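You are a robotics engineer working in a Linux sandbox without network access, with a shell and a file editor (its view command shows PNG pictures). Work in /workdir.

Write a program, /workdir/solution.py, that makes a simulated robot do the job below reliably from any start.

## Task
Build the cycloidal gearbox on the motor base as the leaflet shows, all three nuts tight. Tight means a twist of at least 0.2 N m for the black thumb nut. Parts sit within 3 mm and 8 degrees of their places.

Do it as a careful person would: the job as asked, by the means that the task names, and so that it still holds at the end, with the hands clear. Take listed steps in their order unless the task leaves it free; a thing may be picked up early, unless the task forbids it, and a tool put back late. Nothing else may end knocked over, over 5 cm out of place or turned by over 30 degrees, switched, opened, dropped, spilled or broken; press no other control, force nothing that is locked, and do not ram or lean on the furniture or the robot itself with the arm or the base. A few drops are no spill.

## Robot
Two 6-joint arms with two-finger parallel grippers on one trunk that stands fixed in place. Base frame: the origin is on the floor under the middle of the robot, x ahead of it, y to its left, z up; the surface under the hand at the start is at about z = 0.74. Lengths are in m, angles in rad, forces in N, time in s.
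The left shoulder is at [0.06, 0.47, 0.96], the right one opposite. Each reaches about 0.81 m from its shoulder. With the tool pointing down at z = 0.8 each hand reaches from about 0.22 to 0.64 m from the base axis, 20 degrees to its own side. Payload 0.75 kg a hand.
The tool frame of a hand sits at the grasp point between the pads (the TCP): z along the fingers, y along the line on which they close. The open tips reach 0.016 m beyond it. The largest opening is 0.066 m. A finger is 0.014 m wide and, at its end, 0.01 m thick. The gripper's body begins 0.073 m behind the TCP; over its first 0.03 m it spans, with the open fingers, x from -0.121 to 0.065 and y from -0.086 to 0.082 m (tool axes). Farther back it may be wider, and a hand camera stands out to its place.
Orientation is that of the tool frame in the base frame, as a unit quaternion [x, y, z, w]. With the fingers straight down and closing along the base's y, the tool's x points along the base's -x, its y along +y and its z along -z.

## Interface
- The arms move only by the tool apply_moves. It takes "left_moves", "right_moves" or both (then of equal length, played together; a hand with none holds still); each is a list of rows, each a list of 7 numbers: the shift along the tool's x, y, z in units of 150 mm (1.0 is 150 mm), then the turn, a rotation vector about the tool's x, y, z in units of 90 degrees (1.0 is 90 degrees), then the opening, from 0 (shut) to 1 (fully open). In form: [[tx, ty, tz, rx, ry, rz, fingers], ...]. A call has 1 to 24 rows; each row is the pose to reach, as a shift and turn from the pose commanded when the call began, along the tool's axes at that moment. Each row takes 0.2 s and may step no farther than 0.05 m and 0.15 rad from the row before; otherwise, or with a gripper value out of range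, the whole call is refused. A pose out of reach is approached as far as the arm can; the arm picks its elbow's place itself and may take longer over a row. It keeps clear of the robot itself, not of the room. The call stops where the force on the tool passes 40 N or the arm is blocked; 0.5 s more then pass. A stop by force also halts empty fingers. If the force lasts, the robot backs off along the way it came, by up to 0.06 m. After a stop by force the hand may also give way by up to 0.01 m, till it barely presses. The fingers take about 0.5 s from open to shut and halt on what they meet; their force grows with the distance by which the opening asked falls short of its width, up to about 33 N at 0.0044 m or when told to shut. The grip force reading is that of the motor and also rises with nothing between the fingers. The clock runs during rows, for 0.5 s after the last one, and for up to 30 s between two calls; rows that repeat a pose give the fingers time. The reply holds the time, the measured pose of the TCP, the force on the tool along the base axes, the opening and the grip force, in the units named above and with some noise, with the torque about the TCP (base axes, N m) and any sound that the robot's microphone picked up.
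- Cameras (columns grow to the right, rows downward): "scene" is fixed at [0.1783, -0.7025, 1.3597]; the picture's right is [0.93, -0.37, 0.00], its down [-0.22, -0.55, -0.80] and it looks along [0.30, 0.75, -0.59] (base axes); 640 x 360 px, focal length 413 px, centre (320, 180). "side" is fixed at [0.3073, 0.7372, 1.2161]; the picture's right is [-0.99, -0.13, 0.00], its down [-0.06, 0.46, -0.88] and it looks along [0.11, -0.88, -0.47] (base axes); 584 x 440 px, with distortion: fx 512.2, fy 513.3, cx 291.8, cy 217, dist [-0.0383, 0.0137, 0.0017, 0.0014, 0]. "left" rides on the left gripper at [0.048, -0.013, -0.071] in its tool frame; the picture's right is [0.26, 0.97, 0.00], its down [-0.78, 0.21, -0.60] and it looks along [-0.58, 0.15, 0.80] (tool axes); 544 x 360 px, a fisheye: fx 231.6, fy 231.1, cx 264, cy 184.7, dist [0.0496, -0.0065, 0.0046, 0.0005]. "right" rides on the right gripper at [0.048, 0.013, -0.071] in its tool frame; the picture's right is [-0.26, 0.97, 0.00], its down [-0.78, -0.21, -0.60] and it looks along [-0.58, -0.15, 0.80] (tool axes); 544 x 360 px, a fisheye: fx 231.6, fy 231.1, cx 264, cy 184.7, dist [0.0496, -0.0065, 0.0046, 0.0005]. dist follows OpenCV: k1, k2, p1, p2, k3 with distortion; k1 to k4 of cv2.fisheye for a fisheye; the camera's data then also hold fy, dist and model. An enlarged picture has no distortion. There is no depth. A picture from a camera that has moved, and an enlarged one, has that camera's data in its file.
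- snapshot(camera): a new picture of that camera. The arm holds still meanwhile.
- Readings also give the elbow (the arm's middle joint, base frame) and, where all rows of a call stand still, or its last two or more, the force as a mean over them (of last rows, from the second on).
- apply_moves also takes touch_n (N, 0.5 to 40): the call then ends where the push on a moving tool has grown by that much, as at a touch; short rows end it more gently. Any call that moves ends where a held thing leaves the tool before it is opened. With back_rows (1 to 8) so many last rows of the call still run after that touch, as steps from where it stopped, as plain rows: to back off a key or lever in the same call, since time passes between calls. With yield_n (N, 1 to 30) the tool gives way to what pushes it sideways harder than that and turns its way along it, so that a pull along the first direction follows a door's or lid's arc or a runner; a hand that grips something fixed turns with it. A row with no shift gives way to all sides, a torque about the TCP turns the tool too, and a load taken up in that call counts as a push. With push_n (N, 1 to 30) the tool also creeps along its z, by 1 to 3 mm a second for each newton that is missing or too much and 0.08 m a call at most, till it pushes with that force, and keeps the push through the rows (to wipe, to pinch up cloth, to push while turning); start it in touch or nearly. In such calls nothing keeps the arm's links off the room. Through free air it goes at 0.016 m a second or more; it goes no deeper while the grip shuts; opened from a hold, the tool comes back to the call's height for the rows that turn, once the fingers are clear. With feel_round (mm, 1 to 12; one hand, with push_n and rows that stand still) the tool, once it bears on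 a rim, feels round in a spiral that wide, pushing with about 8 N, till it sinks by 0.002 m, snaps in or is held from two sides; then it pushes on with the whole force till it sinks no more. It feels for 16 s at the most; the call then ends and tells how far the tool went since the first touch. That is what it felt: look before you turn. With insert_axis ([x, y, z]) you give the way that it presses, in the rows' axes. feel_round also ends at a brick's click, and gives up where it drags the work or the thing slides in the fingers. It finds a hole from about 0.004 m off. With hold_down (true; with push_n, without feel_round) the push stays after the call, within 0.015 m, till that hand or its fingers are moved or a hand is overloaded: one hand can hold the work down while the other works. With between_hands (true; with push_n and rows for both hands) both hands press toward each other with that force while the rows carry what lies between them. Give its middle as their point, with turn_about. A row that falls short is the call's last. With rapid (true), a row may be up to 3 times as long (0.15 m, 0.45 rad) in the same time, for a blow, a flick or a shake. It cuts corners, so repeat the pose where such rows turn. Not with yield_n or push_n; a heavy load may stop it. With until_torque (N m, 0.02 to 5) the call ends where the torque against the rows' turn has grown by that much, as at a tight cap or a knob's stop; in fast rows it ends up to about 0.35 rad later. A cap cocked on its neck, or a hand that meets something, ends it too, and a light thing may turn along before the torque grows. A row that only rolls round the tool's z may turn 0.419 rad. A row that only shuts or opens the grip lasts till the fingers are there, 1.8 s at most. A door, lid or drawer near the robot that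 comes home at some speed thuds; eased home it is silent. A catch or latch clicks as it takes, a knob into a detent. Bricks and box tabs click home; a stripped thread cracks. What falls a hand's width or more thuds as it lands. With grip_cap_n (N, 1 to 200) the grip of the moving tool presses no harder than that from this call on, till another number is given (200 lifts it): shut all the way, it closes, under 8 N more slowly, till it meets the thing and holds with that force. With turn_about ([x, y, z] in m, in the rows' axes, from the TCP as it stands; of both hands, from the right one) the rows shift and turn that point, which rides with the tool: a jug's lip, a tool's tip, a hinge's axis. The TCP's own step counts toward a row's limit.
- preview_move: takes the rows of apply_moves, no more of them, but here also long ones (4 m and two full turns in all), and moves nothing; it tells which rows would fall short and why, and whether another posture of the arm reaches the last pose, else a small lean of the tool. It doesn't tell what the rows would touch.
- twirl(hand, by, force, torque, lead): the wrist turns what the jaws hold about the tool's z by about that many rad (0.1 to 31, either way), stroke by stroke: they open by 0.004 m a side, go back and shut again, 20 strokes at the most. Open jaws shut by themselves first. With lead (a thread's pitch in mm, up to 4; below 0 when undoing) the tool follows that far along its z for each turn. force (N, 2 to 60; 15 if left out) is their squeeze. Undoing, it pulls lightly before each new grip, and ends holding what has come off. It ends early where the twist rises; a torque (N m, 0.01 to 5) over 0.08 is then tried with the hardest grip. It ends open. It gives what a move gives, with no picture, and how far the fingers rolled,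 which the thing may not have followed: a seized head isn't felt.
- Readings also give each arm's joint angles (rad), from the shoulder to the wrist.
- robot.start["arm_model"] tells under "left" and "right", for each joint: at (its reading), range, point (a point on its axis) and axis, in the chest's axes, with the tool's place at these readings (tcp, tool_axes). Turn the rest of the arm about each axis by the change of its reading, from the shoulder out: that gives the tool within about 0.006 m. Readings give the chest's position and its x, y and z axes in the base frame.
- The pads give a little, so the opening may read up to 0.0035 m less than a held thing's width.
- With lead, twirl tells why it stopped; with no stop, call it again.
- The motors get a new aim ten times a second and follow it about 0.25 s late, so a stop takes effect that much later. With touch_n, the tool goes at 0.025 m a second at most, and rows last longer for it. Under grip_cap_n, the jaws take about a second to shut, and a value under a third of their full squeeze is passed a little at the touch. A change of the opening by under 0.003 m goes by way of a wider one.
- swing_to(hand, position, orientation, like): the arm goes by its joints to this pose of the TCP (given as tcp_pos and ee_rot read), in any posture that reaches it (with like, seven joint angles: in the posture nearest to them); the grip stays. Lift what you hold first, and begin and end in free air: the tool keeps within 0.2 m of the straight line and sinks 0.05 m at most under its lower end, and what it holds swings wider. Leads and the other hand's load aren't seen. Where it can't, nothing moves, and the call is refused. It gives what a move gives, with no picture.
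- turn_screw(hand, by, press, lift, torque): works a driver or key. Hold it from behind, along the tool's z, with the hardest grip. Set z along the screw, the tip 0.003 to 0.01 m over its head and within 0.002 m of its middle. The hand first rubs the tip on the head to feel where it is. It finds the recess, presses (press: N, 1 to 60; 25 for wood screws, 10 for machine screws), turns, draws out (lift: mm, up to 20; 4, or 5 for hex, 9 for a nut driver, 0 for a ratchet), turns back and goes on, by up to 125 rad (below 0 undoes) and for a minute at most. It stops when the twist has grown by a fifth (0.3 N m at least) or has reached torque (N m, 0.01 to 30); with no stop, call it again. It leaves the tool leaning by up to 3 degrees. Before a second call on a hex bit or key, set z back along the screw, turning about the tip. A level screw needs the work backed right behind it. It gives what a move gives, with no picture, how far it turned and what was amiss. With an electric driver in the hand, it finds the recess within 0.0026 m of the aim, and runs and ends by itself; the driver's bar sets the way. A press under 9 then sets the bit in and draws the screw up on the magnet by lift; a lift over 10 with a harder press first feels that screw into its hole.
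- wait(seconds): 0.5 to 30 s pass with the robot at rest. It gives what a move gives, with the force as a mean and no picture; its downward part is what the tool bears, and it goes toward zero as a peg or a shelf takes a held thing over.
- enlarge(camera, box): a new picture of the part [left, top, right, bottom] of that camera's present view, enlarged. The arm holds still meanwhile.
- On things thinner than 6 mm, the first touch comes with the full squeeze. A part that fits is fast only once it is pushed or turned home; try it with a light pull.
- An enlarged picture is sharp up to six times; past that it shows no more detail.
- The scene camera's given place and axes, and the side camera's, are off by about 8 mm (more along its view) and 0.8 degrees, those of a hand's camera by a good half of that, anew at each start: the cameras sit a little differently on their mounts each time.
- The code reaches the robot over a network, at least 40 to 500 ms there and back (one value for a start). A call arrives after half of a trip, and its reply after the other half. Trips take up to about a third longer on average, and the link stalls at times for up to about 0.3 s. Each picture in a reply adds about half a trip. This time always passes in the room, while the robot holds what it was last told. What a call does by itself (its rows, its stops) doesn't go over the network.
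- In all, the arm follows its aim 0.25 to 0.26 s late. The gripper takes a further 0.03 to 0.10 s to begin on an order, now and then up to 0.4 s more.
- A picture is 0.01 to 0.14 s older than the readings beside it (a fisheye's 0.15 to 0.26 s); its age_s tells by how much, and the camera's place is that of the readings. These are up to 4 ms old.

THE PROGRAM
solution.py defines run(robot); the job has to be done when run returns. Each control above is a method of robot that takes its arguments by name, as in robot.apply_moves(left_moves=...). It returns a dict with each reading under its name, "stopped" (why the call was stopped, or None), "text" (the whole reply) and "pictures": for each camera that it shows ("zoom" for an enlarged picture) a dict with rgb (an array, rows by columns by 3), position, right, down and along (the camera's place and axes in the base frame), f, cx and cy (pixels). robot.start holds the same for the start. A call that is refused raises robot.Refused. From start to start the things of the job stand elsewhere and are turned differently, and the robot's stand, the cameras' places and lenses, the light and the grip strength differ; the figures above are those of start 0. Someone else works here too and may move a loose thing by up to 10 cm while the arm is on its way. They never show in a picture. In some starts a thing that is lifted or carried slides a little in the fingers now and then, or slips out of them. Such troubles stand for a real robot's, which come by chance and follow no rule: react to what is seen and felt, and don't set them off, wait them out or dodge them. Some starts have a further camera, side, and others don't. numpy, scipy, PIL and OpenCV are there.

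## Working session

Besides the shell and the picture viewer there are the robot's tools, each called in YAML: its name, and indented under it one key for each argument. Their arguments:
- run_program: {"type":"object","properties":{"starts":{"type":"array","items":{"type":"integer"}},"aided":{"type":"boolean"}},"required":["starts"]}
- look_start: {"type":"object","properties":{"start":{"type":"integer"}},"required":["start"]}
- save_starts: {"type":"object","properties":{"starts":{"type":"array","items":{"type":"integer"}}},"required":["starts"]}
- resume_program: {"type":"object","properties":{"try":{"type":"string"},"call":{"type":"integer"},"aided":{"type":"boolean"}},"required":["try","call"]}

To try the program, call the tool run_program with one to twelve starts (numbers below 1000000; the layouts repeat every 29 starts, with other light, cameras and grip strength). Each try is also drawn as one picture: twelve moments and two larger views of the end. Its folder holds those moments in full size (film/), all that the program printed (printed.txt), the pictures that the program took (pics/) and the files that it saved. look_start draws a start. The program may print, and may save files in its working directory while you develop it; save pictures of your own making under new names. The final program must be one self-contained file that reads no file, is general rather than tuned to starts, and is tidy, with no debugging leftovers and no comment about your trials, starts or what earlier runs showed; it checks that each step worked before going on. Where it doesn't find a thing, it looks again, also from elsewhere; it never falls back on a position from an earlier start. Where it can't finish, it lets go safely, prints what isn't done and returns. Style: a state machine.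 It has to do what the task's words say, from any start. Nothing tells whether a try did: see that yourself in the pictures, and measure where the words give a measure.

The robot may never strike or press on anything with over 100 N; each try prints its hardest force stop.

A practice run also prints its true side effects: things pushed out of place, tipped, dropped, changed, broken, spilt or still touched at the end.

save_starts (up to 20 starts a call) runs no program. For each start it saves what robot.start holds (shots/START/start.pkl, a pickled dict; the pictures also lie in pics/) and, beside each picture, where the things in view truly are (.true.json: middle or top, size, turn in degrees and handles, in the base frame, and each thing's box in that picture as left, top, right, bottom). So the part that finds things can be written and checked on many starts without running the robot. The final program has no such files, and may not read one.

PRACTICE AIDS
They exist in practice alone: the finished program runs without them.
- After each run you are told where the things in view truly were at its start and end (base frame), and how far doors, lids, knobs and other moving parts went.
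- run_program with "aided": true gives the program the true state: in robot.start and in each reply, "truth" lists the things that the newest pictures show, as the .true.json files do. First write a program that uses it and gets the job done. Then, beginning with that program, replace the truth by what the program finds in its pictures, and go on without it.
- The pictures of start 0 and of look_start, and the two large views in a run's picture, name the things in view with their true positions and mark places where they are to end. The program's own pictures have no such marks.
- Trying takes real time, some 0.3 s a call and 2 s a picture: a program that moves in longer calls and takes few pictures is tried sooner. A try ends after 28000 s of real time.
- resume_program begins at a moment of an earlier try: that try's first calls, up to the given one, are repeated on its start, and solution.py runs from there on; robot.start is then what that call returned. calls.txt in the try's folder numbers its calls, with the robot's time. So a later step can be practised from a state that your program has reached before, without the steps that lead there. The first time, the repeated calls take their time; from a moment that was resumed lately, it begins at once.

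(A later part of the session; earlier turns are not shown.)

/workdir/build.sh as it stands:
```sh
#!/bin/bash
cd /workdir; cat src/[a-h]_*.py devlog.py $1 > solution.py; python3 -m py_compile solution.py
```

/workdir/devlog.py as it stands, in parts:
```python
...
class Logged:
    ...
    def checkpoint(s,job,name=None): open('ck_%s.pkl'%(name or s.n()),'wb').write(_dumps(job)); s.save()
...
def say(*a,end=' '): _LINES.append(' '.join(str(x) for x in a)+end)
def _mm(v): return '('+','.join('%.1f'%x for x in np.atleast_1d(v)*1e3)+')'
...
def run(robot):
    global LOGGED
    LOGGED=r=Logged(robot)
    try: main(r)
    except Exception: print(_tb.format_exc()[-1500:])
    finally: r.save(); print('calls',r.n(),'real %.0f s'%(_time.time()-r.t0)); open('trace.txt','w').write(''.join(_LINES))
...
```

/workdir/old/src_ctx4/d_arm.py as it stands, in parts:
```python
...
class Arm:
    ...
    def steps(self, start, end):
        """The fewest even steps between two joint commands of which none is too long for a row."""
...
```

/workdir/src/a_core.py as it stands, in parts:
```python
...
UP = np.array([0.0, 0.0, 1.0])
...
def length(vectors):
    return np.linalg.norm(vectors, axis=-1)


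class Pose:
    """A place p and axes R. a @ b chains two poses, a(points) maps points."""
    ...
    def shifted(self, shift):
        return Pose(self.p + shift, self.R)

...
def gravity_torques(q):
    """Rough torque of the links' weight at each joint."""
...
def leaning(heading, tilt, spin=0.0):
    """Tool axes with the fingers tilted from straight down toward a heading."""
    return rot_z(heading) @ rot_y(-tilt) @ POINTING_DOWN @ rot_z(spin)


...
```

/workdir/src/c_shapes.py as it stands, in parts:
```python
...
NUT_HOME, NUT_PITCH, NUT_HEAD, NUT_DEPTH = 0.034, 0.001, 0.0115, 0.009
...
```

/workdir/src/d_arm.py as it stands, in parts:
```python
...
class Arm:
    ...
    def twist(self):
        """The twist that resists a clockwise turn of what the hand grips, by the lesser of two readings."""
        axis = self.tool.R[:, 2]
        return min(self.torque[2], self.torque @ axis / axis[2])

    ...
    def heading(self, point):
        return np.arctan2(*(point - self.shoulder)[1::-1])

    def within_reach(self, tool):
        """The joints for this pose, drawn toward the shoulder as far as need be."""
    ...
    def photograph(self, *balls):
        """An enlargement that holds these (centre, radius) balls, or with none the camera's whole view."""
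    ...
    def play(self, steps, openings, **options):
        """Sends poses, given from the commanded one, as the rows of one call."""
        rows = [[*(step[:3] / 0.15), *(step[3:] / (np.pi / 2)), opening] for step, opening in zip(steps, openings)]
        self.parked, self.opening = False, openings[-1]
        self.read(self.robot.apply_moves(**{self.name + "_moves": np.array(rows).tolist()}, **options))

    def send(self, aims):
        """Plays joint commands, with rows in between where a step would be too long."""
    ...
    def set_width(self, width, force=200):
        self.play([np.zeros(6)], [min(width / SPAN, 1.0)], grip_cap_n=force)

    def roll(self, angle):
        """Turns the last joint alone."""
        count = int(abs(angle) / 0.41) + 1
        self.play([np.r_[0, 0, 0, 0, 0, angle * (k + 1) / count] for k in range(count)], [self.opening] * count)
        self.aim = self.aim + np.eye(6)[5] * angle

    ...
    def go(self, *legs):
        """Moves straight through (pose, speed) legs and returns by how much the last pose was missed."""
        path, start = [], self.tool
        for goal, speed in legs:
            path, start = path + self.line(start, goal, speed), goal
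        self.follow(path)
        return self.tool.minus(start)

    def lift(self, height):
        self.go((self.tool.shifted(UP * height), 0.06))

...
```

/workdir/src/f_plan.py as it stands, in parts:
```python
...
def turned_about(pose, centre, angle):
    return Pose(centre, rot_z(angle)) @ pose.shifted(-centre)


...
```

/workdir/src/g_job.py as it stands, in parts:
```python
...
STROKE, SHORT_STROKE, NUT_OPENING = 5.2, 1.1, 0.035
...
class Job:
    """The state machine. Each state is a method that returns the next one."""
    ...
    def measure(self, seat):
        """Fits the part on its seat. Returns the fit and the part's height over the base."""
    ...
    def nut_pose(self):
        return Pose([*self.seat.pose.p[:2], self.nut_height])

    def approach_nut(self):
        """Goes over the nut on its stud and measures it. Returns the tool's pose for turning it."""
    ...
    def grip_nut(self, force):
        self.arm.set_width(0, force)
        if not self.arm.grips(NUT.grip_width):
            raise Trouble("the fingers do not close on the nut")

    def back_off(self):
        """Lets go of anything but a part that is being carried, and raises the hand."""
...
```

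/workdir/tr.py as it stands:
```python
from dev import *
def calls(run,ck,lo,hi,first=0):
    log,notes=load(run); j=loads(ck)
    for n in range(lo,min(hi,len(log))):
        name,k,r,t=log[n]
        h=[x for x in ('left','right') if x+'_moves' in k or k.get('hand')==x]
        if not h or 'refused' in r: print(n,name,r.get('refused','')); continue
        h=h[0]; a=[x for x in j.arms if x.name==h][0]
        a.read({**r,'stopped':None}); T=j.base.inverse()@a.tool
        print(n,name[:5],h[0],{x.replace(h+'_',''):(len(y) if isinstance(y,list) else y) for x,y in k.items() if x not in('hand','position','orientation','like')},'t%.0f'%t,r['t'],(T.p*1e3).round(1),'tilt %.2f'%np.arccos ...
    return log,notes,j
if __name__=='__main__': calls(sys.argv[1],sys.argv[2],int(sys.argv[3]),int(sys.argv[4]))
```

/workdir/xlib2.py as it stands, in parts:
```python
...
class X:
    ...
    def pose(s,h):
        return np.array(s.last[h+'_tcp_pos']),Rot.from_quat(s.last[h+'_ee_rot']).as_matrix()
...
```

run_program:
  starts: [2,3,19,12]
  aided: true

```text
start 2: the program ran to its end; ended at 657 s after 341 calls; force stops 0; side effects: none; picture: runs/036_start2/film.png
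truly, at the start (base frame, m): brass cam middle [0.29, -0.073, 0.751], turned 2.0 degrees; steel roller middle [0.563, 0.045, 0.758], turned -54.0 degrees; steel roller middle [0.445, 0.192, 0.758], turned 160.0 degrees; steel roller middle [0.354, -0.099, 0.758], turned -62.0 degrees; steel roller middle [0.442, -0.214, 0.758], turned -56.0 degrees; steel roller middle [0.518, 0.142, 0.758], turned -152.0 degrees; steel roller middle [0.404, 0.184, 0.758], turned -136.0 degrees; steel roller middle [0.455, 0.123, 0.758], turned 133.0 degrees; green lobed disc middle [0.442, 0.277, 0.751], turned -116.0 degrees; purple output flange middle [0.638, 0.107, 0.768], turned -82.0 degrees; clear cover middle [0.574, -0.16, 0.75], turned 18.0 degrees; black thumb nut middle [0.396, -0.162, 0.748], turned 53.0 degrees; black thumb nut middle [0.624, -0.054, 0.748], turned 171.0 degrees; black thumb nut middle [0.293, 0.032, 0.748], turned -11.0 degrees; roller holder middle [0.34, 0.22, 0.749], turned -90.0 degrees; motor base middle [0.455, 0.03, 0.795], turned -90.0 degrees
truly, at the end (base frame, m): brass cam middle [0.29, -0.073, 0.751], turned 2.0 degrees; steel roller middle [0.563, 0.045, 0.758], turned -54.0 degrees; steel roller middle [0.445, 0.192, 0.758], turned 160.0 degrees; steel roller middle [0.354, -0.099, 0.758], turned -62.0 degrees; steel roller middle [0.442, -0.214, 0.758], turned -56.0 degrees; steel roller middle [0.518, 0.142, 0.758], turned -152.0 degrees; steel roller middle [0.404, 0.184, 0.758], turned -136.0 degrees; steel roller middle [0.455, 0.123, 0.758], turned 133.0 degrees; green lobed disc middle [0.442, 0.277, 0.751], turned -116.0 degrees; purple output flange middle [0.638, 0.107, 0.768], turned -82.0 degrees; clear cover middle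 [0.45, 0.041, 0.842], turned 29.0 degrees; black thumb nut middle [0.515, 0.028, 0.847], turned -14.0 degrees; black thumb nut middle [0.624, -0.054, 0.748], turned 171.0 degrees; black thumb nut middle [0.429, 0.08, 0.847], turned -114.0 degrees; brass collet middle [0.335, -0.44, 0.766], turned -90.0 degrees; blue lock pin middle [0.331, 0.508, 0.755], turned -90.0 degrees
341 The gearbox is built and its three nuts are tight.
341 calls 341 real 1159 s

start 3: the program ran to its end; ended at 698 s after 350 calls; force stops 0; side effects: none; picture: runs/036_start3/film.png
truly, at the start (base frame, m): brass cam middle [0.403, -0.237, 0.751], turned 160.0 degrees; steel roller middle [0.364, 0.032, 0.758], turned 139.0 degrees; steel roller middle [0.424, 0.168, 0.758], turned 12.0 degrees; steel roller middle [0.452, 0.088, 0.758], turned 79.0 degrees; steel roller middle [0.444, -0.163, 0.758], turned -82.0 degrees; steel roller middle [0.404, -0.123, 0.758], turned 2.0 degrees; steel roller middle [0.317, -0.119, 0.758], turned -3.0 degrees; steel roller middle [0.287, 0.174, 0.758], turned 101.0 degrees; green lobed disc middle [0.477, 0.286, 0.751], turned -12.0 degrees; purple output flange middle [0.576, 0.062, 0.768], turned -41.0 degrees; clear cover middle [0.682, -0.217, 0.75], turned -162.0 degrees; black thumb nut middle [0.57, -0.127, 0.748], turned -32.0 degrees; black thumb nut middle [0.349, -0.051, 0.748], turned 74.0 degrees; black thumb nut middle [0.523, -0.18, 0.748], turned -4.0 degrees; roller holder middle [0.34, 0.17, 0.749], turned -90.0 degrees; motor base middle [0.455, -0.02, 0.795], turned -90.0 degrees
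truly, at the end (base frame, m): brass cam middle [0.403, -0.237, 0.751], turned 160.0 degrees; steel roller middle [0.364, 0.032, 0.758], turned 139.0 degrees; steel roller middle [0.424, 0.168, 0.758], turned 12.0 degrees; steel roller middle [0.452, 0.088, 0.758], turned 79.0 degrees; steel roller middle [0.444, -0.163, 0.758], turned -82.0 degrees; steel roller middle [0.404, -0.123, 0.758], turned 2.0 degrees; steel roller middle [0.317, -0.119, 0.758], turned -3.0 degrees; steel roller middle [0.287, 0.174, 0.758], turned 101.0 degrees; green lobed disc middle [0.477, 0.286, 0.751], turned -12.0 degrees; purple output flange middle [0.576, 0.062, 0.768], turned -41.0 degrees; clear cover middle [0.468, -0.02, 0.842], turned -91.0 degrees; black thumb nut middle [0.513, -0.021, 0.846], turned 6.0 degrees; black thumb nut middle [0.349, -0.051, 0.748], turned 74.0 degrees; black thumb nut middle [0.426, -0.071, 0.846], turned 17.0 degrees; blue lock pin middle [0.331, 0.458, 0.755], turned -90.0 degrees; brass collet middle [0.335, -0.49, 0.766], turned -90.0 degrees
264 Setback: the right arm does not arrive
350 The gearbox is built and its three nuts are tight.
350 calls 350 real 1140 s

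start 19: the program ran to its end; ended at 704 s after 378 calls; force stops 0; side effects: none; picture: runs/036_start19/film.png
truly, at the start (base frame, m): brass cam middle [0.327, 0.202, 0.751], turned -63.0 degrees; steel roller middle [0.31, 0.136, 0.758], turned 164.0 degrees; steel roller middle [0.396, 0.232, 0.758], turned -102.0 degrees; steel roller middle [0.368, -0.069, 0.758], turned 67.0 degrees; steel roller middle [0.629, -0.102, 0.758], turned -2.0 degrees; steel roller middle [0.449, 0.228, 0.758], turned -42.0 degrees; steel roller middle [0.64, 0.152, 0.758], turned 156.0 degrees; steel roller middle [0.51, 0.22, 0.758], turned 158.0 degrees; green lobed disc middle [0.701, 0.146, 0.751], turned 48.0 degrees; purple output flange middle [0.496, 0.138, 0.768], turned -85.0 degrees; clear cover middle [0.7, -0.299, 0.75], turned -170.0 degrees; black thumb nut middle [0.538, -0.184, 0.748], turned 105.0 degrees; black thumb nut middle [0.319, 0.012, 0.748], turned -34.0 degrees; black thumb nut middle [0.365, -0.29, 0.748], turned 58.0 degrees; roller holder middle [0.39, 0.12, 0.749], turned -90.0 degrees; orange fingertip middle [0.485, 0.32, 0.753], turned -90.0 degrees
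truly, at the end (base frame, m): brass cam middle [0.327, 0.202, 0.751], turned -63.0 degrees; steel roller middle [0.31, 0.136, 0.758], turned 164.0 degrees; steel roller middle [0.396, 0.232, 0.758], turned -102.0 degrees; steel roller middle [0.368, -0.069, 0.758], turned 67.0 degrees; steel roller middle [0.629, -0.102, 0.758], turned -2.0 degrees; steel roller middle [0.449, 0.228, 0.758], turned -42.0 degrees; steel roller middle [0.64, 0.152, 0.758], turned 156.0 degrees; steel roller middle [0.51, 0.22, 0.758], turned 158.0 degrees; green lobed disc middle [0.701, 0.146, 0.751], turned 48.0 degrees; purple output flange middle [0.496, 0.138, 0.768], turned -85.0 degrees; clear cover middle [0.519, -0.071, 0.842], turned -89.0 degrees; black thumb nut middle [0.538, -0.184, 0.748], turned 105.0 degrees; black thumb nut middle [0.564, -0.071, 0.846], turned -47.0 degrees; black thumb nut middle [0.477, -0.122, 0.847], turned 120.0 degrees; blue lock pin middle [0.381, 0.408, 0.755], turned -90.0 degrees; blue lock pin middle [0.381, 0.452, 0.755], turned -90.0 degrees
265 Setback: the right arm does not arrive
319 Setback: the right arm does not arrive
378 The gearbox is built and its three nuts are tight.
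378 calls 378 real 1336 s

start 12: the program ran to its end; ended at 324 s after 148 calls; force stops 0; side effects: none; picture: runs/036_start12/film.png
truly, at the start (base frame, m): brass cam middle [0.59, 0.101, 0.751], turned 59.0 degrees; steel roller middle [0.38, 0.357, 0.758], turned -119.0 degrees; steel roller middle [0.264, 0.396, 0.758], turned 165.0 degrees; steel roller middle [0.403, 0.191, 0.758], turned -70.0 degrees; steel roller middle [0.312, 0.391, 0.758], turned 18.0 degrees; steel roller middle [0.532, 0.319, 0.758], turned -40.0 degrees; steel roller middle [0.525, 0.144, 0.758], turned -157.0 degrees; steel roller middle [0.472, 0.321, 0.758], turned -7.0 degrees; green lobed disc middle [0.464, 0.215, 0.751], turned -65.0 degrees; purple output flange middle [0.479, 0.385, 0.768], turned -58.0 degrees; clear cover middle [0.523, -0.11, 0.75], turned 43.0 degrees; black thumb nut middle [0.399, -0.069, 0.748], turned -156.0 degrees; black thumb nut middle [0.48, -0.232, 0.748], turned 112.0 degrees; black thumb nut middle [0.331, -0.23, 0.748], turned -50.0 degrees; motor base middle [0.405, 0.08, 0.795], turned -90.0 degrees; roller holder middle [0.29, 0.27, 0.749], turned -90.0 degrees
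truly, at the end (base frame, m): brass cam middle [0.59, 0.101, 0.751], turned 59.0 degrees; steel roller middle [0.38, 0.357, 0.758], turned -119.0 degrees; steel roller middle [0.264, 0.396, 0.758], turned 165.0 degrees; steel roller middle [0.403, 0.191, 0.758], turned -70.0 degrees; steel roller middle [0.312, 0.391, 0.758], turned 18.0 degrees; steel roller middle [0.532, 0.319, 0.758], turned -40.0 degrees; steel roller middle [0.525, 0.144, 0.758], turned -157.0 degrees; steel roller middle [0.472, 0.321, 0.758], turned -7.0 degrees; green lobed disc middle [0.464, 0.215, 0.751], turned -65.0 degrees; purple output flange middle [0.479, 0.385, 0.768], turned -58.0 degrees; clear cover middle [0.4, 0.096, 0.842], turned 38.0 degrees; black thumb nut middle [0.465, 0.095, 0.851], turned 43.0 degrees; black thumb nut middle [0.48, -0.232, 0.748], turned 112.0 degrees; black thumb nut middle [0.331, -0.23, 0.748], turned -50.0 degrees; motor base middle [0.408, 0.087, 0.795], turned -82.0 degrees; leaflet middle [0.727, 0.063, 0.873], turned -92.0 degrees
136 Setback: the base is not where it was seen
142 Setback: the base is not where it was seen
148 Setback: the base is not where it was seen
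148 calls 148 real 513 s
```

```bash
cd /workdir; for s in 2 3; do echo "=== $s"; sed -n '/SCREW/,$p' runs/036_start$s/trace.txt | sed -E 's/go \([^)]*\) //g; s/base 0\.[0-9]+\/[0-9]+ \([^)]*\) //g; s/seated 0\.[0-9]+ \([^)]*\) //g' | cut -c1-700; done
```

```text
=== 2
SCREW 107 left tilt 0.00 TRUE [(0.852, 0.0, 0)] [([0.455, 0.03], -90.0)] tip (4.1,2.0,0.4) [-11.1, 9.6, 4.6] real 10 TRUE [(0.852, -79.0, 0)] [([0.455, 0.03], -90.0)] 
    TOP turns 2 depth 0.003 rows 10 gain (0.1) height (38.8) 
 tip (2.1,-0.2,0.2) [-10.8, 6.9, 8.1] real 8 TRUE [(0.852, -157.0, 0)] [([0.455, 0.03], -90.0)] 
    TOP turns 2 depth 0.006 rows 10 gain (0.3) height (38.5) 
 tip (2.4,-0.6,0.2) [-12.3, 6.7, 11.2] real 8 TRUE [(0.852, 131.0, 0)] [([0.455, 0.03], -90.0)] 
    TOP turns 2 depth 0.009 rows 10 gain (0.2) height (38.3) 
 (1.1,-1.3,1.7) w25.1 T0.06/0.06 w35.0 (1.2,-1.0,2.5) w25.6 T0.07/0.07 w35.2 (0.7,-1.7,2.8) w25.5 T0.02/0.02 w35.0 (1.0,-1.3,2.3) w25.4 T0.00/-0.00 w35.1 (1.1,-1.6,2.7) w25.7 T0.07/0.07 w35.1 TRUE [(0.848, -154.0, 0)] [([0.455, 0.03], -90.0)] 
 w24.6 F 23.5 T0.05/0.05 w34.6 T0.04/0.04 TRUE [(0.848, 148.0, 0)] [([0.455, 0.03], -90.0)] 
    STROKE 1 1.0 0.13 0.0 1 real 17 
 w25.0 F 23.3 T0.03/0.03 w35.0 T0.00/0.00 TRUE [(0.848, 91.0, 0)] [([0.455, 0.03], -90.0)] 
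    STROKE 1 1.0 0.13 0.0 1 real 15 
 w25.0 F 23.4 T0.09/0.09 w35.0 T0.00/-0.00 TRUE [(0.848, 33.0, 0)] [([0.455, 0.03], -90.0)] 
    STROKE 1 1.0 0.13 0.0 1 real 18 
 w24.5 F 23.0 T0.04/0.04 w34.9 T0.00/-0.00 TRUE [(0.847, -24.0, 0)] [([0.455, 0.03], -90.0)] 
    STROKE 1 1.0 0.04 0.0 1 real 24 
 w24.3 F 23.0 T0.05/0.05 w34.6 T0.06/0.06 TRUE [(0.847, -82.0, 0)] [([0.455, 0.03], -90.0)] 
    STROKE 1 1.0 0.13 -0.003 1 real 18 
 w25.0 F 23.1 T0.05/0.05 w35.2 T0.00/0.00 TRUE [(0.847, -140.0, 0)] [([0.455, 0.03], -90.0)] 
    STROKE 1 1.0 0.13 0.003 1 real 17 
 w24.7 F 23.1 T0.05/0.05 T0.04/0.04 T0.00/0.00 T0.04/0.04 T0.08/0.08 w34.6 T-0.02/-0.02 TRUE [(0.847, -164.0, 0)] [([0.455, 0.03], -90.0)] 
    STROKE 5 0.085 0.13 0.0 1 real 23 
 w24.6 F 22.6 T-0.07/-0.07 TRUE [(0.847, -158.0, 0)] [([0.455, 0.03], -90.0)] T-0.02/-0.02 TRUE [(0.847, -153.0, 0)] [([0.455, 0.03], -90.0)] T-0.01/-0.01 TRUE [(0.847, -148.0, 0)] [([0.455, 0.03], -90.0)] T-0.06/-0.06 TRUE [(0.847, -143.0, 0)] [([0.455, 0.03], -90.0)] T-0.10/-0.10 TRUE [(0.847, -138.0, 0)] [([0.455, 0.03], -90.0)] T-0.02/-0.02 TRUE [(0.847, -133.0, 0)] [([0.455, 0.03], -90.0)] T-0.08/-0.08 TRUE [(0.847, -128.0, 0)] [([0.455, 0.03], -90.0)] T-0.05/-0.05 TRUE [(0.847, -123.0, 0)] [([0.455, 0.03], -90.0)] T-0.04/-0.04 TRUE [(0.847, -118.0, 0)] [([0.455, 0.03], -90.0)] T-0.05/-0.05 TRUE [(0.847, -112.0, 0)] [([0.455, 0.03], -90.0)] w34.7 T0.02/0.02 TRUE [(0.847, -112.0, 0)] [([
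    STROKE 10 0.09 0.13 0 -1 real 67 
 
222 t702 choose plan right tilt 0.47 cost 0.7 
  224 t711 approach nut [ 0.394 -0.163] look 0.81 (0.9,-0.2,1.6,0.0) plan right tilt 0.46 cost 0.7 
  227 t720 take look 0.86 (0.4,-0.2,0.5,0.0) w24.9 
  232 t730 bring hand 0.87 (-0.4,-1.2,-0.1,-2.5,-1.8) seat 0.9 
  238 t749 insert hand 0.85 (-0.1,-0.0,0.4,4.6,-1.2) off (-1.5,1.0,20.3,-12.9,3.3,-13.7) hand 0.84 (-0.2,-0.0,0.2,-1.5,-0.3) off (-1.3,-0.1,6.2,-11.7,-6.3,-1.7) hand 0.84 (0.2,-0.1,-0.1,-1.6,-3.9) off (-0.8,0.3,0.5,-5.0,-4.1,-1.3) w30.9 
  247 t771 inspect 
SCREW 248 left tilt 0.28 TRUE [(0.852, -56.0, 0)] [([0.455, 0.03], -90.0)] tip (2.5,-0.2,0.6) [-14.8, 11.1, 3.7] real 7 TRUE [(0.852, -99.0, 0)] [([0.455, 0.03], -90.0)] 
    TOP turns 2 depth 0.006 rows 7 gain (-0.1) height (39.5) 
 tip (0.6,-0.3,-0.1) [-19.3, 13.8, 5.8] real 14 TRUE [(0.852, -139.0, 0)] [([0.455, 0.03], -90.0)] 
    TOP turns 2 depth 0.006 rows 16 gain (0.1) height (39.4) 
 (-0.2,-0.0,2.0) w26.9 T0.03/0.03 w34.6 (-0.3,-0.8,2.9) w27.0 T0.08/0.08 w35.5 (-0.1,-0.7,2.4) w26.7 T0.05/0.05 w35.5 (-0.6,-0.8,3.0) w27.0 T0.03/0.04 w35.5 (-0.0,-0.9,1.9) w26.4 T0.04/0.05 w34.9 (-0.3,-1.4,2.4) w26.3 T0.02/0.05 w35.2 (-0.3,-0.5,3.9) w26.7 T0.01/0.00 w35.1 TRUE [(0.848, -29.0, 0)] [([0.456, 0.03], -91.0)] 
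 w24.4 F 22.9 T0.08/-0.02 w34.5 T0.06/0.01 TRUE [(0.847, -86.0, 0)] [([0.456, 0.03], -91.0)] 
    STROKE 1 1.0 0.13 0.0 1 real 29 
 w25.2 F 22.8 T0.08/0.01 w34.9 T0.07/0.03 TRUE [(0.847, -143.0, 0)] [([0.456, 0.03], -91.0)] 
    STROKE 1 1.0 0.13 0.0 1 real 27 
 w24.7 F 23.2 T0.05/0.03 w34.4 T-0.02/0.00 TRUE [(0.847, 160.0, 0)] [([0.456, 0.03], -91.0)] 
    STROKE 1 1.0 0.13 0.0 1 real 27 
 w24.4 F 23.1 T0.09/-0.04 w34.7 T0.03/-0.01 TRUE [(0.847, 101.0, 0)] [([0.456, 0.03], -91.0)] 
    STROKE 1 1.0 0.04 0.0 1 real 45 
 w24.8 F 22.7 T0.07/0.00 w34.7 T0.04/0.01 TRUE [(0.847, 45.0, 0)] [([0.457, 0.029], -92.0)] 
    STROKE 1 1.0 0.13 -0.003 1 real 33 
 w24.8 F 23.1 T0.09/-0.03 w34.8 T0.01/-0.00 TRUE [(0.847, -14.0, 0)] [([0.457, 0.029], -92.0)] 
    STROKE 1 1.0 0.13 0.003 1 real 29 
 
  339 t1150 finish 
*** The gearbox is built and its three nuts are tight. 
*** calls 341 real 1159 s 
=== 3
SCREW 109 right tilt 0.00 TRUE [(0.852, 18.0, 0)] [([0.455, -0.02], -90.0)] tip (-5.5,5.0,-0.9) [-7.9, -11.9, 4.1] real 6 TRUE [(0.852, -68.0, 0)] [([0.455, -0.02], -90.0)] 
    TOP turns 2 depth 0.003 rows 10 gain (0.3) height (40.1) 
 tip (-1.3,5.4,-0.9) [-7.7, -10.4, 5.5] real 7 TRUE [(0.852, -143.0, 0)] [([0.455, -0.02], -90.0)] 
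    TOP turns 2 depth 0.006 rows 10 gain (0.1) height (39.9) 
 tip (0.9,0.5,-1.5) [-8.4, -16.5, 9.8] real 7 TRUE [(0.852, 126.0, 0)] [([0.455, -0.02], -90.0)] 
    TOP turns 2 depth 0.009 rows 10 gain (0.3) height (39.7) 
 (-0.6,-1.2,0.4) w25.5 T-0.03/-0.03 w35.2 (-0.3,-1.9,0.0) w25.2 T0.04/0.04 w34.8 (-0.4,-1.5,0.4) w25.2 T0.05/0.05 w35.1 (-0.9,-0.7,0.1) w25.5 T0.01/0.01 w35.6 (-0.7,-1.8,-0.3) w25.2 T0.03/0.03 w35.0 (-0.4,-1.5,0.1) w25.0 T-0.01/-0.01 w35.2 TRUE [(0.847, -149.0, 0)] [([0.455, -0.02], -90.0)] 
 w24.8 F 21.6 T0.10/0.10 w34.8 T0.04/0.04 TRUE [(0.847, 153.0, 0)] [([0.455, -0.02], -90.0)] 
    STROKE 1 1.0 0.13 0.0 1 real 14 
 w25.1 F 21.3 T0.04/0.04 w34.9 T0.03/0.03 TRUE [(0.847, 97.0, 0)] [([0.455, -0.02], -90.0)] 
    STROKE 1 1.0 0.13 0.0 1 real 18 
 w25.0 F 21.0 T0.05/0.05 w35.0 T0.06/0.06 TRUE [(0.846, 39.0, 0)] [([0.455, -0.02], -90.0)] 
    STROKE 1 1.0 0.13 0.0 1 real 19 
 w24.5 F 21.0 T0.13/0.13 w34.6 T-0.04/-0.04 TRUE [(0.846, 3.0, 0)] [([0.455, -0.02], -90.0)] 
    STROKE 1 1.0 0.04 0.0 1 real 23 
 w24.8 F 21.1 T0.09/0.09 w35.2 T0.06/0.06 TRUE [(0.846, 2.0, 0)] [([0.455, -0.02], -90.0)] 
    STROKE 1 1.0 0.13 -0.003 1 real 16 
 w24.5 F 21.7 T0.11/0.11 w35.2 T0.08/0.08 TRUE [(0.846, 1.0, 0)] [([0.455, -0.02], -90.0)] 
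    STROKE 1 1.0 0.13 0.003 1 real 14 
 w24.6 F 20.9 T0.19/0.19 T0.26/0.26 T0.17/0.17 T0.17/0.17 T0.17/0.17 w34.7 T0.04/0.04 TRUE [(0.846, 0.0, 0)] [([0.455, -0.02], -90.0)] 
    STROKE 5 0.085 0.13 0.0 1 real 23 
 w25.0 F 20.8 T-0.09/-0.09 TRUE [(0.846, 0.0, 0)] [([0.454, -0.02], -90.0)] T-0.08/-0.08 TRUE [(0.847, 0.0, 0)] [([0.454, -0.02], -90.0)] T-0.15/-0.15 TRUE [(0.847, 1.0, 0)] [([0.454, -0.02], -90.0)] T-0.20/-0.20 TRUE [(0.846, 2.0, 0)] [([0.454, -0.02], -90.0)] T-0.20/-0.20 TRUE [(0.846, 3.0, 0)] [([0.454, -0.02], -90.0)] T-0.17/-0.17 TRUE [(0.846, 3.0, 0)] [([0.454, -0.02], -90.0)] T-0.15/-0.15 TRUE [(0.846, 4.0, 0)] [([0.454, -0.02], -90.0)] T-0.15/-0.15 TRUE [(0.846, 7.0, 0)] [([0.454, -0.02], -90.0)] T-0.16/-0.16 TRUE [(0.846, 12.0, 0)] [([0.454, -0.02], -90.0)] T-0.12/-0.12 TRUE [(0.846, 17.0, 0)] [([0.454, -0.02], -90.0)] w34.9 T-0.04/-0.04 TRUE [(0.846, 17.0, 0)] [([0.454, -0.02], -90
    STROKE 10 0.09 0.13 0 -1 real 55 
 
228 t711 choose plan right tilt 0.33 cost 0.3 
  228 t712 approach nut [ 0.565 -0.127] look 0.83 (-0.3,-2.6,-0.1,0.0) plan right tilt 0.33 cost 0.3 
  230 t719 take look 0.86 (0.1,-0.2,-0.1,0.0) w25.0 
  235 t731 bring hand 0.86 (0.3,-0.0,0.0,1.2,-0.2) seat 0.4 
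  237 t738 insert hand 0.83 (-0.1,0.0,0.2,1.4,0.3) off (-0.0,1.0,24.5,10.2,8.6,4.4) hand 0.86 (-0.0,0.0,0.1,-0.3,-0.1) off (-0.5,-1.1,7.3,-6.2,4.2,-4.1) hand 0.82 (-0.0,0.0,-0.0,-4.1,0.5) off (0.6,-0.2,-0.5,6.0,0.6,-8.6) w31.0 
  246 t762 inspect 
SCREW 247 right tilt 0.28 TRUE [(0.852, -13.0, 0)] [([0.454, -0.02], -90.0)] tip (-0.6,3.6,-1.5) [-10.4, -13.4, 3.5] real 7 TRUE [(0.852, -54.0, 0)] [([0.454, -0.02], -90.0)] 
    TOP turns 2 depth 0.006 rows 7 gain (0.2) height (39.2) 
 tip (-1.5,3.6,-1.4) [-10.3, -13.6, 4.2] real 12 TRUE [(0.852, -104.0, 0)] [([0.454, -0.02], -90.0)] 
    TOP turns 2 depth 0.006 rows 16 gain (0.1) height (39.1) 
 
*** Setback: the right arm does not arrive 
  264 t813 recover 
SCREW 267 right tilt 0.28 TRUE [(0.852, -104.0, 0)] [([0.454, -0.02], -90.0)] tip (1.0,0.0,-1.5) [-11.9, -16.1, 4.5] real 5 TRUE [(0.852, -146.0, 0)] [([0.454, -0.02], -90.0)] 
    TOP turns 2 depth 0.006 rows 7 gain (0.1) height (39.0) 
 tip (-1.1,4.2,-1.4) [-10.2, -12.7, 3.6] real 13 TRUE [(0.852, 167.0, 0)] [([0.454, -0.02], -90.0)] 
    TOP turns 2 depth 0.006 rows 16 gain (0.1) height (38.9) 
 (-1.2,0.4,-3.3) w26.7 T-0.02/-0.04 w35.6 (0.8,-0.4,-1.6) w26.5 T0.00/-0.01 w35.2 (1.4,-0.7,1.8) w26.9 T0.04/0.04 w35.3 (0.1,-1.2,-2.8) w26.1 T0.01/0.02 w35.2 (1.0,-1.0,-1.4) w26.1 T0.05/0.06 w35.4 (1.8,-0.9,2.4) w26.1 T0.02/0.01 w35.5 TRUE [(0.847, -9.0, 0)] [([0.455, -0.02], -90.0)] 
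 w24.5 F 20.7 T0.12/0.03 w34.6 T0.03/0.04 TRUE [(0.847, -66.0, 0)] [([0.455, -0.02], -90.0)] 
    STROKE 1 1.0 0.13 0.0 1 real 23 
 w24.7 F 21.2 T0.10/0.05 w34.8 T0.05/0.02 TRUE [(0.847, -123.0, 0)] [([0.455, -0.02], -90.0)] 
    STROKE 1 1.0 0.13 0.0 1 real 24 
 w25.0 F 21.6 T0.11/0.04 w34.9 T0.03/0.01 TRUE [(0.847, 180.0, 0)] [([0.455, -0.02], -90.0)] 
    STROKE 1 1.0 0.13 0.0 1 real 27 
 w24.7 F 21.0 T0.08/-0.02 w34.9 T0.00/-0.00 TRUE [(0.847, 120.0, 0)] [([0.455, -0.021], -90.0)] 
    STROKE 1 1.0 0.04 0.0 1 real 48 
 w24.8 F 20.8 T0.10/0.02 w35.1 T0.03/0.00 TRUE [(0.847, 63.0, 0)] [([0.455, -0.021], -90.0)] 
    STROKE 1 1.0 0.13 -0.003 1 real 33 
 w24.6 F 21.2 T0.07/-0.04 w35.0 T0.03/-0.02 TRUE [(0.846, 6.0, 0)] [([0.455, -0.021], -91.0)] 
    STROKE 1 1.0 0.13 0.003 1 real 24 
 
348 t1130 choose 
  348 t1130 finish 
*** The gearbox is built and its three nuts are tight. 
*** calls 350 real 1140 s 
```

```bash
cd /workdir && for s in 19 12; do echo "=== $s"; sed -n '/SCREW/,$p' runs/036_start$s/trace.txt | sed -E 's/go \([^)]*\) //g; s/base 0\.[0-9]+\/[0-9]+ \([^)]*\) //g; s/seated 0\.[0-9]+ \([^)]*\) //g' | cut -c1-700; done
```

```text
=== 19
SCREW 110 right tilt 0.00 TRUE [(0.852, 57.0, 0)] [([0.505, -0.07], -90.0)] tip (-2.1,4.5,-0.3) [-8.5, -9.3, 4.7] real 8 TRUE [(0.852, -36.0, 0)] [([0.505, -0.07], -90.0)] 
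    TOP turns 2 depth 0.003 rows 10 gain (0.5) height (38.7) 
 tip (0.0,4.9,-0.5) [-8.6, -9.1, 8.3] real 8 TRUE [(0.852, -110.0, 0)] [([0.505, -0.07], -90.0)] 
    TOP turns 2 depth 0.006 rows 10 gain (-0.2) height (38.9) 
 tip (1.1,3.7,-0.9) [-7.0, -10.1, 8.5] real 7 TRUE [(0.852, 172.0, 0)] [([0.505, -0.07], -90.0)] 
    TOP turns 2 depth 0.009 rows 10 gain (0.4) height (38.5) 
 (-1.6,0.2,0.8) w25.5 T0.04/0.04 w35.0 (-0.4,0.3,1.9) w25.4 T0.06/0.06 w35.6 (-0.8,-0.0,1.0) w25.1 T0.04/0.04 w35.0 (-0.5,0.3,1.6) w25.2 T0.02/0.02 w35.0 (-0.2,0.1,2.2) w25.4 T-0.03/-0.03 w35.1 (-0.9,0.3,1.5) w25.7 T0.00/0.00 w35.0 TRUE [(0.848, 82.0, 0)] [([0.505, -0.07], -90.0)] 
 w24.6 F 25.0 T0.08/0.08 w34.7 T-0.01/-0.01 TRUE [(0.847, 24.0, 0)] [([0.505, -0.07], -90.0)] 
    STROKE 1 1.0 0.13 0.0 1 real 17 
 w24.6 F 25.1 T0.04/0.04 w34.5 T0.01/0.01 TRUE [(0.847, -32.0, 0)] [([0.505, -0.07], -90.0)] 
    STROKE 1 1.0 0.13 0.0 1 real 15 
 w24.9 F 24.9 T0.03/0.03 w34.7 T0.07/0.07 TRUE [(0.847, -91.0, 0)] [([0.505, -0.071], -90.0)] 
    STROKE 1 1.0 0.13 0.0 1 real 16 
 w24.8 F 25.2 T0.02/0.02 w34.9 T0.02/0.02 TRUE [(0.847, -149.0, 0)] [([0.505, -0.071], -90.0)] 
    STROKE 1 1.0 0.04 0.0 1 real 23 
 w24.5 F 25.5 T0.04/0.04 w34.4 T0.02/0.02 TRUE [(0.847, 151.0, 0)] [([0.505, -0.071], -90.0)] 
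    STROKE 1 1.0 0.13 -0.003 1 real 19 
 w24.4 F 25.3 T0.06/0.06 w34.8 T0.02/0.02 TRUE [(0.847, 93.0, 0)] [([0.505, -0.071], -89.0)] 
    STROKE 1 1.0 0.13 0.003 1 real 16 
 w24.5 F 25.4 T0.01/0.01 T0.07/0.07 T0.03/0.03 T0.05/0.05 T0.11/0.11 w34.6 T0.04/0.04 TRUE [(0.846, 68.0, 0)] [([0.505, -0.071], -89.0)] 
    STROKE 5 0.085 0.13 0.0 1 real 22 
 w24.9 F 25.3 T-0.02/-0.02 TRUE [(0.846, 74.0, 0)] [([0.505, -0.071], -89.0)] T-0.11/-0.11 TRUE [(0.846, 79.0, 0)] [([0.505, -0.071], -89.0)] T-0.05/-0.05 TRUE [(0.847, 84.0, 0)] [([0.505, -0.071], -89.0)] T-0.06/-0.06 TRUE [(0.847, 89.0, 0)] [([0.505, -0.071], -89.0)] T-0.05/-0.05 TRUE [(0.847, 94.0, 0)] [([0.505, -0.071], -89.0)] T-0.06/-0.06 TRUE [(0.847, 99.0, 0)] [([0.505, -0.071], -89.0)] T-0.08/-0.08 TRUE [(0.847, 104.0, 0)] [([0.505, -0.071], -89.0)] T-0.06/-0.06 TRUE [(0.847, 109.0, 0)] [([0.505, -0.071], -89.0)] T-0.05/-0.05 TRUE [(0.847, 115.0, 0)] [([0.505, -0.071], -89.0)] T-0.06/-0.06 TRUE [(0.847, 120.0, 0)] [([0.505, -0.071], -89.0)] w34.6 T0.00/-0.00 TRUE [(0.847, 120.0, 0)]
    STROKE 10 0.09 0.13 0 -1 real 57 
 
229 t694 choose plan right tilt 0.35 cost 0.3 
  229 t696 approach nut [0.317 0.013] look 0.82 (-0.2,-1.3,-0.5,0.0) plan right tilt 0.35 cost 0.3 
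  231 t704 take look 0.83 (-0.3,-0.3,0.0,0.0) w25.0 
  236 t714 bring hand 0.86 (0.2,-0.2,-0.2,3.9,0.2) seat 0.4 
  238 t724 insert hand 0.83 (-0.3,-0.1,0.7,0.3,0.1) off (-1.4,-0.1,23.4,-3.6,-6.5,-6.4) hand 0.83 (-0.0,-0.0,0.1,0.5,-0.5) off (-1.7,-1.3,7.1,-7.2,4.4,-6.4) hand 0.83 (-0.2,-0.0,0.2,-9.0,-0.8) off (-0.2,0.1,-0.1,3.5,-6.2,6.1) w31.2 
  247 t748 inspect 
SCREW 248 right tilt 0.30 TRUE [(0.852, -22.0, 0)] [([0.505, -0.071], -89.0)] tip (0.5,2.9,-0.2) [-12.1, -10.9, 4.5] real 9 TRUE [(0.852, -86.0, 0)] [([0.505, -0.071], -89.0)] 
    TOP turns 2 depth 0.006 rows 7 gain (0.4) height (39.1) 
 tip (0.1,3.3,-0.5) [-11.2, -11.8, 4.2] real 15 TRUE [(0.852, -145.0, 0)] [([0.505, -0.071], -89.0)] 
    TOP turns 2 depth 0.006 rows 16 gain (0.1) height (39.0) 
 
*** Setback: the right arm does not arrive 
  265 t805 recover 
SCREW 268 right tilt 0.30 TRUE [(0.852, -145.0, 0)] [([0.505, -0.071], -89.0)] tip (1.3,3.1,0.0) [-11.1, -12.0, 5.0] real 7 TRUE [(0.852, 154.0, 0)] [([0.505, -0.071], -89.0)] 
    TOP turns 2 depth 0.006 rows 7 gain (0.2) height (38.8) 
 tip (-0.0,0.6,-1.1) [-13.7, -15.4, 5.7] real 20 TRUE [(0.852, 98.0, 0)] [([0.505, -0.071], -89.0)] 
    TOP turns 2 depth 0.006 rows 16 gain (0.2) height (38.6) 
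 (0.3,-1.0,0.9) w26.9 T0.03/0.04 w34.4 (0.9,-0.6,1.7) w26.5 T0.06/0.05 w34.8 (-0.7,-1.9,-2.4) w27.1 T0.06/0.08 w34.9 (1.3,-1.4,2.3) w26.9 T0.00/-0.01 w34.7 (0.1,-1.9,-1.4) w26.8 T0.03/0.05 w34.6 (0.8,-0.6,3.4) w26.8 T0.01/0.01 w34.6 TRUE [(0.848, 52.0, 0)] [([0.505, -0.071], -89.0)] 
 
*** Setback: the right arm does not arrive 
  319 t994 recover 
SCREW 322 right tilt 0.30 TRUE [(0.848, 52.0, 0)] [([0.505, -0.071], -89.0)] tip (1.0,1.9,-0.2) [-14.2, -15.3, 6.1] real 18 TRUE [(0.847, -2.0, 0)] [([0.505, -0.071], -89.0)] 
    TOP turns 2 depth 0.006 rows 7 gain (-0.2) height (34.7) 
 tip (0.1,1.4,-1.3) [-13.8, -15.3, 4.1] real 34 TRUE [(0.847, -67.0, 0)] [([0.505, -0.071], -89.0)] 
    TOP turns 2 depth 0.006 rows 16 gain (0.7) height (34.0) 
 tip (0.5,1.8,-1.2) [-13.8, -13.6, 3.5] real 20 TRUE [(0.847, -109.0, 0)] [([0.505, -0.071], -89.0)] 
    TOP turns 1 depth 0.006 rows 16 gain (-0.2) height (34.3) 
 w24.7 F 25.4 T0.09/0.02 w34.7 T0.06/0.00 TRUE [(0.847, -165.0, 0)] [([0.505, -0.071], -89.0)] 
    STROKE 1 1.0 0.13 0.0 1 real 30 
 w24.5 F 25.0 T0.03/-0.01 w34.6 T0.02/-0.06 TRUE [(0.847, 136.0, 0)] [([0.505, -0.071], -89.0)] 
    STROKE 1 1.0 0.13 0.0 1 real 29 
 w25.0 F 25.0 T0.03/-0.09 w34.8 T-0.02/-0.01 TRUE [(0.847, 81.0, 0)] [([0.505, -0.071], -89.0)] 
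    STROKE 1 1.0 0.13 0.0 1 real 36 
 w24.5 F 24.9 T0.08/0.04 w34.7 T0.10/0.03 TRUE [(0.847, 23.0, 0)] [([0.505, -0.071], -89.0)] 
    STROKE 1 1.0 0.04 0.0 1 real 54 
 w24.6 F 24.6 T0.18/0.10 w34.5 T0.01/0.02 TRUE [(0.846, -32.0, 0)] [([0.505, -0.071], -89.0)] 
    STROKE 1 1.0 0.13 -0.003 1 real 30 
 w24.9 F 24.9 T0.18/0.15 w35.1 T0.02/-0.01 TRUE [(0.846, -47.0, 0)] [([0.506, -0.071], -89.0)] 
    STROKE 1 1.0 0.13 0.003 1 real 30 
 
376 t1324 choose 
  376 t1324 finish 
*** The gearbox is built and its three nuts are tight. 
*** calls 378 real 1336 s 
=== 12
SCREW 107 left tilt 0.02 TRUE [(0.852, -155.0, 0)] [([0.405, 0.08], -90.0)] tip (3.8,1.6,0.3) [-12.3, 7.6, 3.3] real 5 TRUE [(0.852, 150.0, 0)] [([0.405, 0.08], -90.0)] 
    TOP turns 2 depth 0.003 rows 10 gain (0.7) height (38.8) 
 tip (-0.5,0.9,0.5) [-16.8, 8.8, 6.8] real 8 TRUE [(0.852, 84.0, 0)] [([0.405, 0.08], -90.0)] 
    TOP turns 2 depth 0.006 rows 10 gain (-0.9) height (39.8) 
 tip (3.0,-1.8,0.4) [-11.9, 6.4, 8.9] real 7 TRUE [(0.852, 26.0, 0)] [([0.405, 0.08], -90.0)] 
    TOP turns 2 depth 0.009 rows 10 gain (1.1) height (38.7) 
 tip (2.5,-1.4,0.6) [-13.4, 8.4, 8.2] tip (0.7,-2.2,0.3) [-14.8, 8.9, 9.5] real 12 TRUE [(0.852, -67.0, 0)] [([0.405, 0.08], -90.0)] 
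    TOP turns 4 depth 0.009 rows 10 gain (0.4) height (38.3) 
 tip (2.5,-1.3,0.4) [-14.4, 8.4, 8.4] tip (0.9,-0.8,0.2) [-17.7, 9.9, 10.8] real 13 TRUE [(0.851, 167.0, 0)] [([0.405, 0.08], -90.0)] 
    TOP turns 4 depth 0.009 rows 10 gain (0.3) height (38.0) 
 tip (2.4,-1.4,0.7) [-14.2, 7.9, 8.7] tip (3.4,-0.2,-7.5) [-11.2, 5.9, 2.8] real 15 
*** Setback: the base is not where it was seen 
  136 t497 recover w7.8 
SCREW 140 left tilt 0.02 
*** Setback: the base is not where it was seen 
  142 t505 recover w8.1 
SCREW 146 left tilt 0.02 
*** Setback: the base is not where it was seen 
*** calls 148 real 513 s 
```

```bash
cd /workdir && python3 tr.py runs/036_start3 runs/036_start3/ck_247.pkl 256 268; cat > z2.py <<'E'
def steady(a):
    leads=a.LEAD+a.LEAD_BY_LOAD*gravity_torques(a.q); a.send([a.q+leads.mean(0)])
class X(Job):
    def yaw(s,shot=True):
        if shot: s.arm.photograph((s.base.p+UP*0.02,0.08))
        T=s.robot.last_truth; p=(s.base@s.seat.pose).p
        n=[t for t in T if 'nut' in t['name'] and length(np.array(t['centre'][:2])-p[:2])<0.025]; b=[t for t in T if 'motor' in t['name'] or 'cover' in t['name']]
        c=[t['yaw'] for t in b if 'cover' in t['name']]
        s.where=[(t['centre'][:2],t['yaw']) for t in b][:1]
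        return n[0]['yaw']-c[0]
    def past(s): return (s.y0-s.yaw()+180)%360-180
    def at(s,a): return turned_about(s.tool,s.centre,-a)
    def start(s,a,dz=0,dx=0,tilt=0):
        arm=s.arm; arm.set_width(NUT_OPENING) if arm.opening==0 else 0
        s.tool=Pose(s.centre+UP*dz,leaning(arm.heading(s.centre),s.tilt+tilt))@Pose([-dx,0,-NUT_DEPTH]); s.a=a
        arm.go((arm.tool.shifted(UP*0.004),0.05),(s.at(a).shifted(UP*0.004),0.1),(s.at(a),0.02)); steady(arm)
    def turn(s,by,speed):
        aa=s.a+np.linspace(0,by,int(abs(by)/speed)+2)[1:]; off=s.arm.aim-s.arm.within_reach(s.at(s.a)); s.a=aa[-1]
        s.arm.send([s.arm.within_reach(s.at(x))+off for x in aa])
    def loosen(s):
        for _ in range(6):
            p=s.past()
            if p<-8: break
            s.start(0.7); s.grip_nut(200)
            for k in range(3):
                s.turn(-0.45,0.05 if p>5 else 0.14); p=s.past(); say('L',p)
                if p<-8: break
        if p<-14: s.start(0); s.grip_nut(200); s.turn(np.radians(-12-p),0.14)
        say('from',s.past(),s.where,'\n')
    def screw(s):
        say('\nSCREW',s.robot.n()); s.robot.checkpoint(s)
        tool=s.approach_nut(); arm=s.arm; s.y0=s.yaw(); s.centre=(s.seen@Pose([*s.seat.pose.p[:2],NUT_HOME+NUT_HEAD])).p; s.tilt=np.arccos(-tool.R[2,2])
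        s.start(0,0.002)
        for stroke in range(7):
            arm.roll(-5.2*(1 if stroke else 0.5)); say(_mm(arm.tool.p-s.tool.p)); s.grip_nut(14); arm.roll(5.2); arm.twist(); arm.set_width(NUT_OPENING)
        arm.roll(-2.6); arm.lift(0.02); s.nut_height=s.measure(s.nut_pose())[1]; s.centre=(s.seen@Pose([*s.seat.pose.p[:2],NUT_HOME+NUT_HEAD])).p
        p=s.past(); p=p-360 if p>40 else p; say('\nafter long',p,_mm(s.nut_height),'t',int(_time.time()-s.robot.t0))
        while p<-16:
            by=min(1.6,np.radians(-14-p)); s.start(-by/2); s.grip_nut(200); s.turn(by,0.14); p=s.past(); p=p-360 if p>40 else p
        say('\nF',s.robot.log[-2][2][arm.name+'_gripper_force'],'RAMP'); s.start(-0.5); s.grip_nut(200)
        for k in range(22): s.turn(0.035,0.14); say('%.3f'%arm.q[5],'%.2f'%arm.torque[2],s.past(),'|')
        s.robot.checkpoint(s); say('\n'); s.loosen()
        def test(name,f,**k):
            t0=_time.time(); s.start(-0.7,**k); f(); say('\nTEST',name,k,'T%.2f'%arm.torque[2],'past',s.past(),'real %.0f'%(_time.time()-t0)); open('trace.txt','w').write(''.join(_LINES))
        def normal(): s.grip_nut(200); s.turn(1.4,0.14)
        def quick(): s.grip_nut(200); arm.roll(1.6)
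        def snap():
            arm.set_width(0.05); arm.roll(-1.2); arm.play([np.r_[0,0,0,0,0,0.4*(k+1)] for k in range(6)],[0.75]+[0]*5,grip_cap_n=200); arm.aim=arm.aim+np.eye(6)[5]*2.4
        def slow(): s.grip_nut(200); s.turn(1.4,0.02)
        tests=[('normal',normal,{}),('quick',quick,{}),('deep',normal,dict(dz=-0.002)),('high',normal,dict(dz=0.005)),('back',normal,dict(dx=-0.0035)),('front',normal,dict(dx=0.008)),('tilt',normal,dict(tilt=0.35)),('snap',snap,{})]
        for name,f,k in tests:
            try: test(name,f,**k)
            except Trouble as e: say('TROUBLE',name,e); s.back_off(); s.approach_nut()
            arm.set_width(NUT_OPENING); arm.lift(0.02); s.measure(s.nut_pose()); s.centre=(s.seen@Pose([*s.seat.pose.p[:2],NUT_HOME+NUT_HEAD])).p; s.loosen()
        test('slow',slow); test('slow',slow); say(s.where)
        arm.set_width(NUT_OPENING); arm.lift(0.03)
    def recover(s):
        if s.setbacks>1 or s.nut_height: return None
        return Job.recover(s)
def main(r):
    j=X(r); j.steps=j.steps[4:]; j.run()
E
./build.sh z2.py
```

```text
Traceback (most recent call last):
  File "/workdir/tr.py", line 12, in <module>
    if __name__=='__main__': calls(sys.argv[1],sys.argv[2],int(sys.argv[3]),int(sys.argv[4]))
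                             ~~~~~^^^^^^^^^^^^^^^^^^^^^^^^^^^^^^^^^^^^^^^^^^^^^^^^^^^^^^^^^^^
  File "/workdir/tr.py", line 3, in calls
    log,notes=load(run); j=loads(ck)
                           ~~~~~^^^^
  File "<string>", line 38, in _loads
  File "<string>", line 37, in persistent_load
KeyError: 'X'
```

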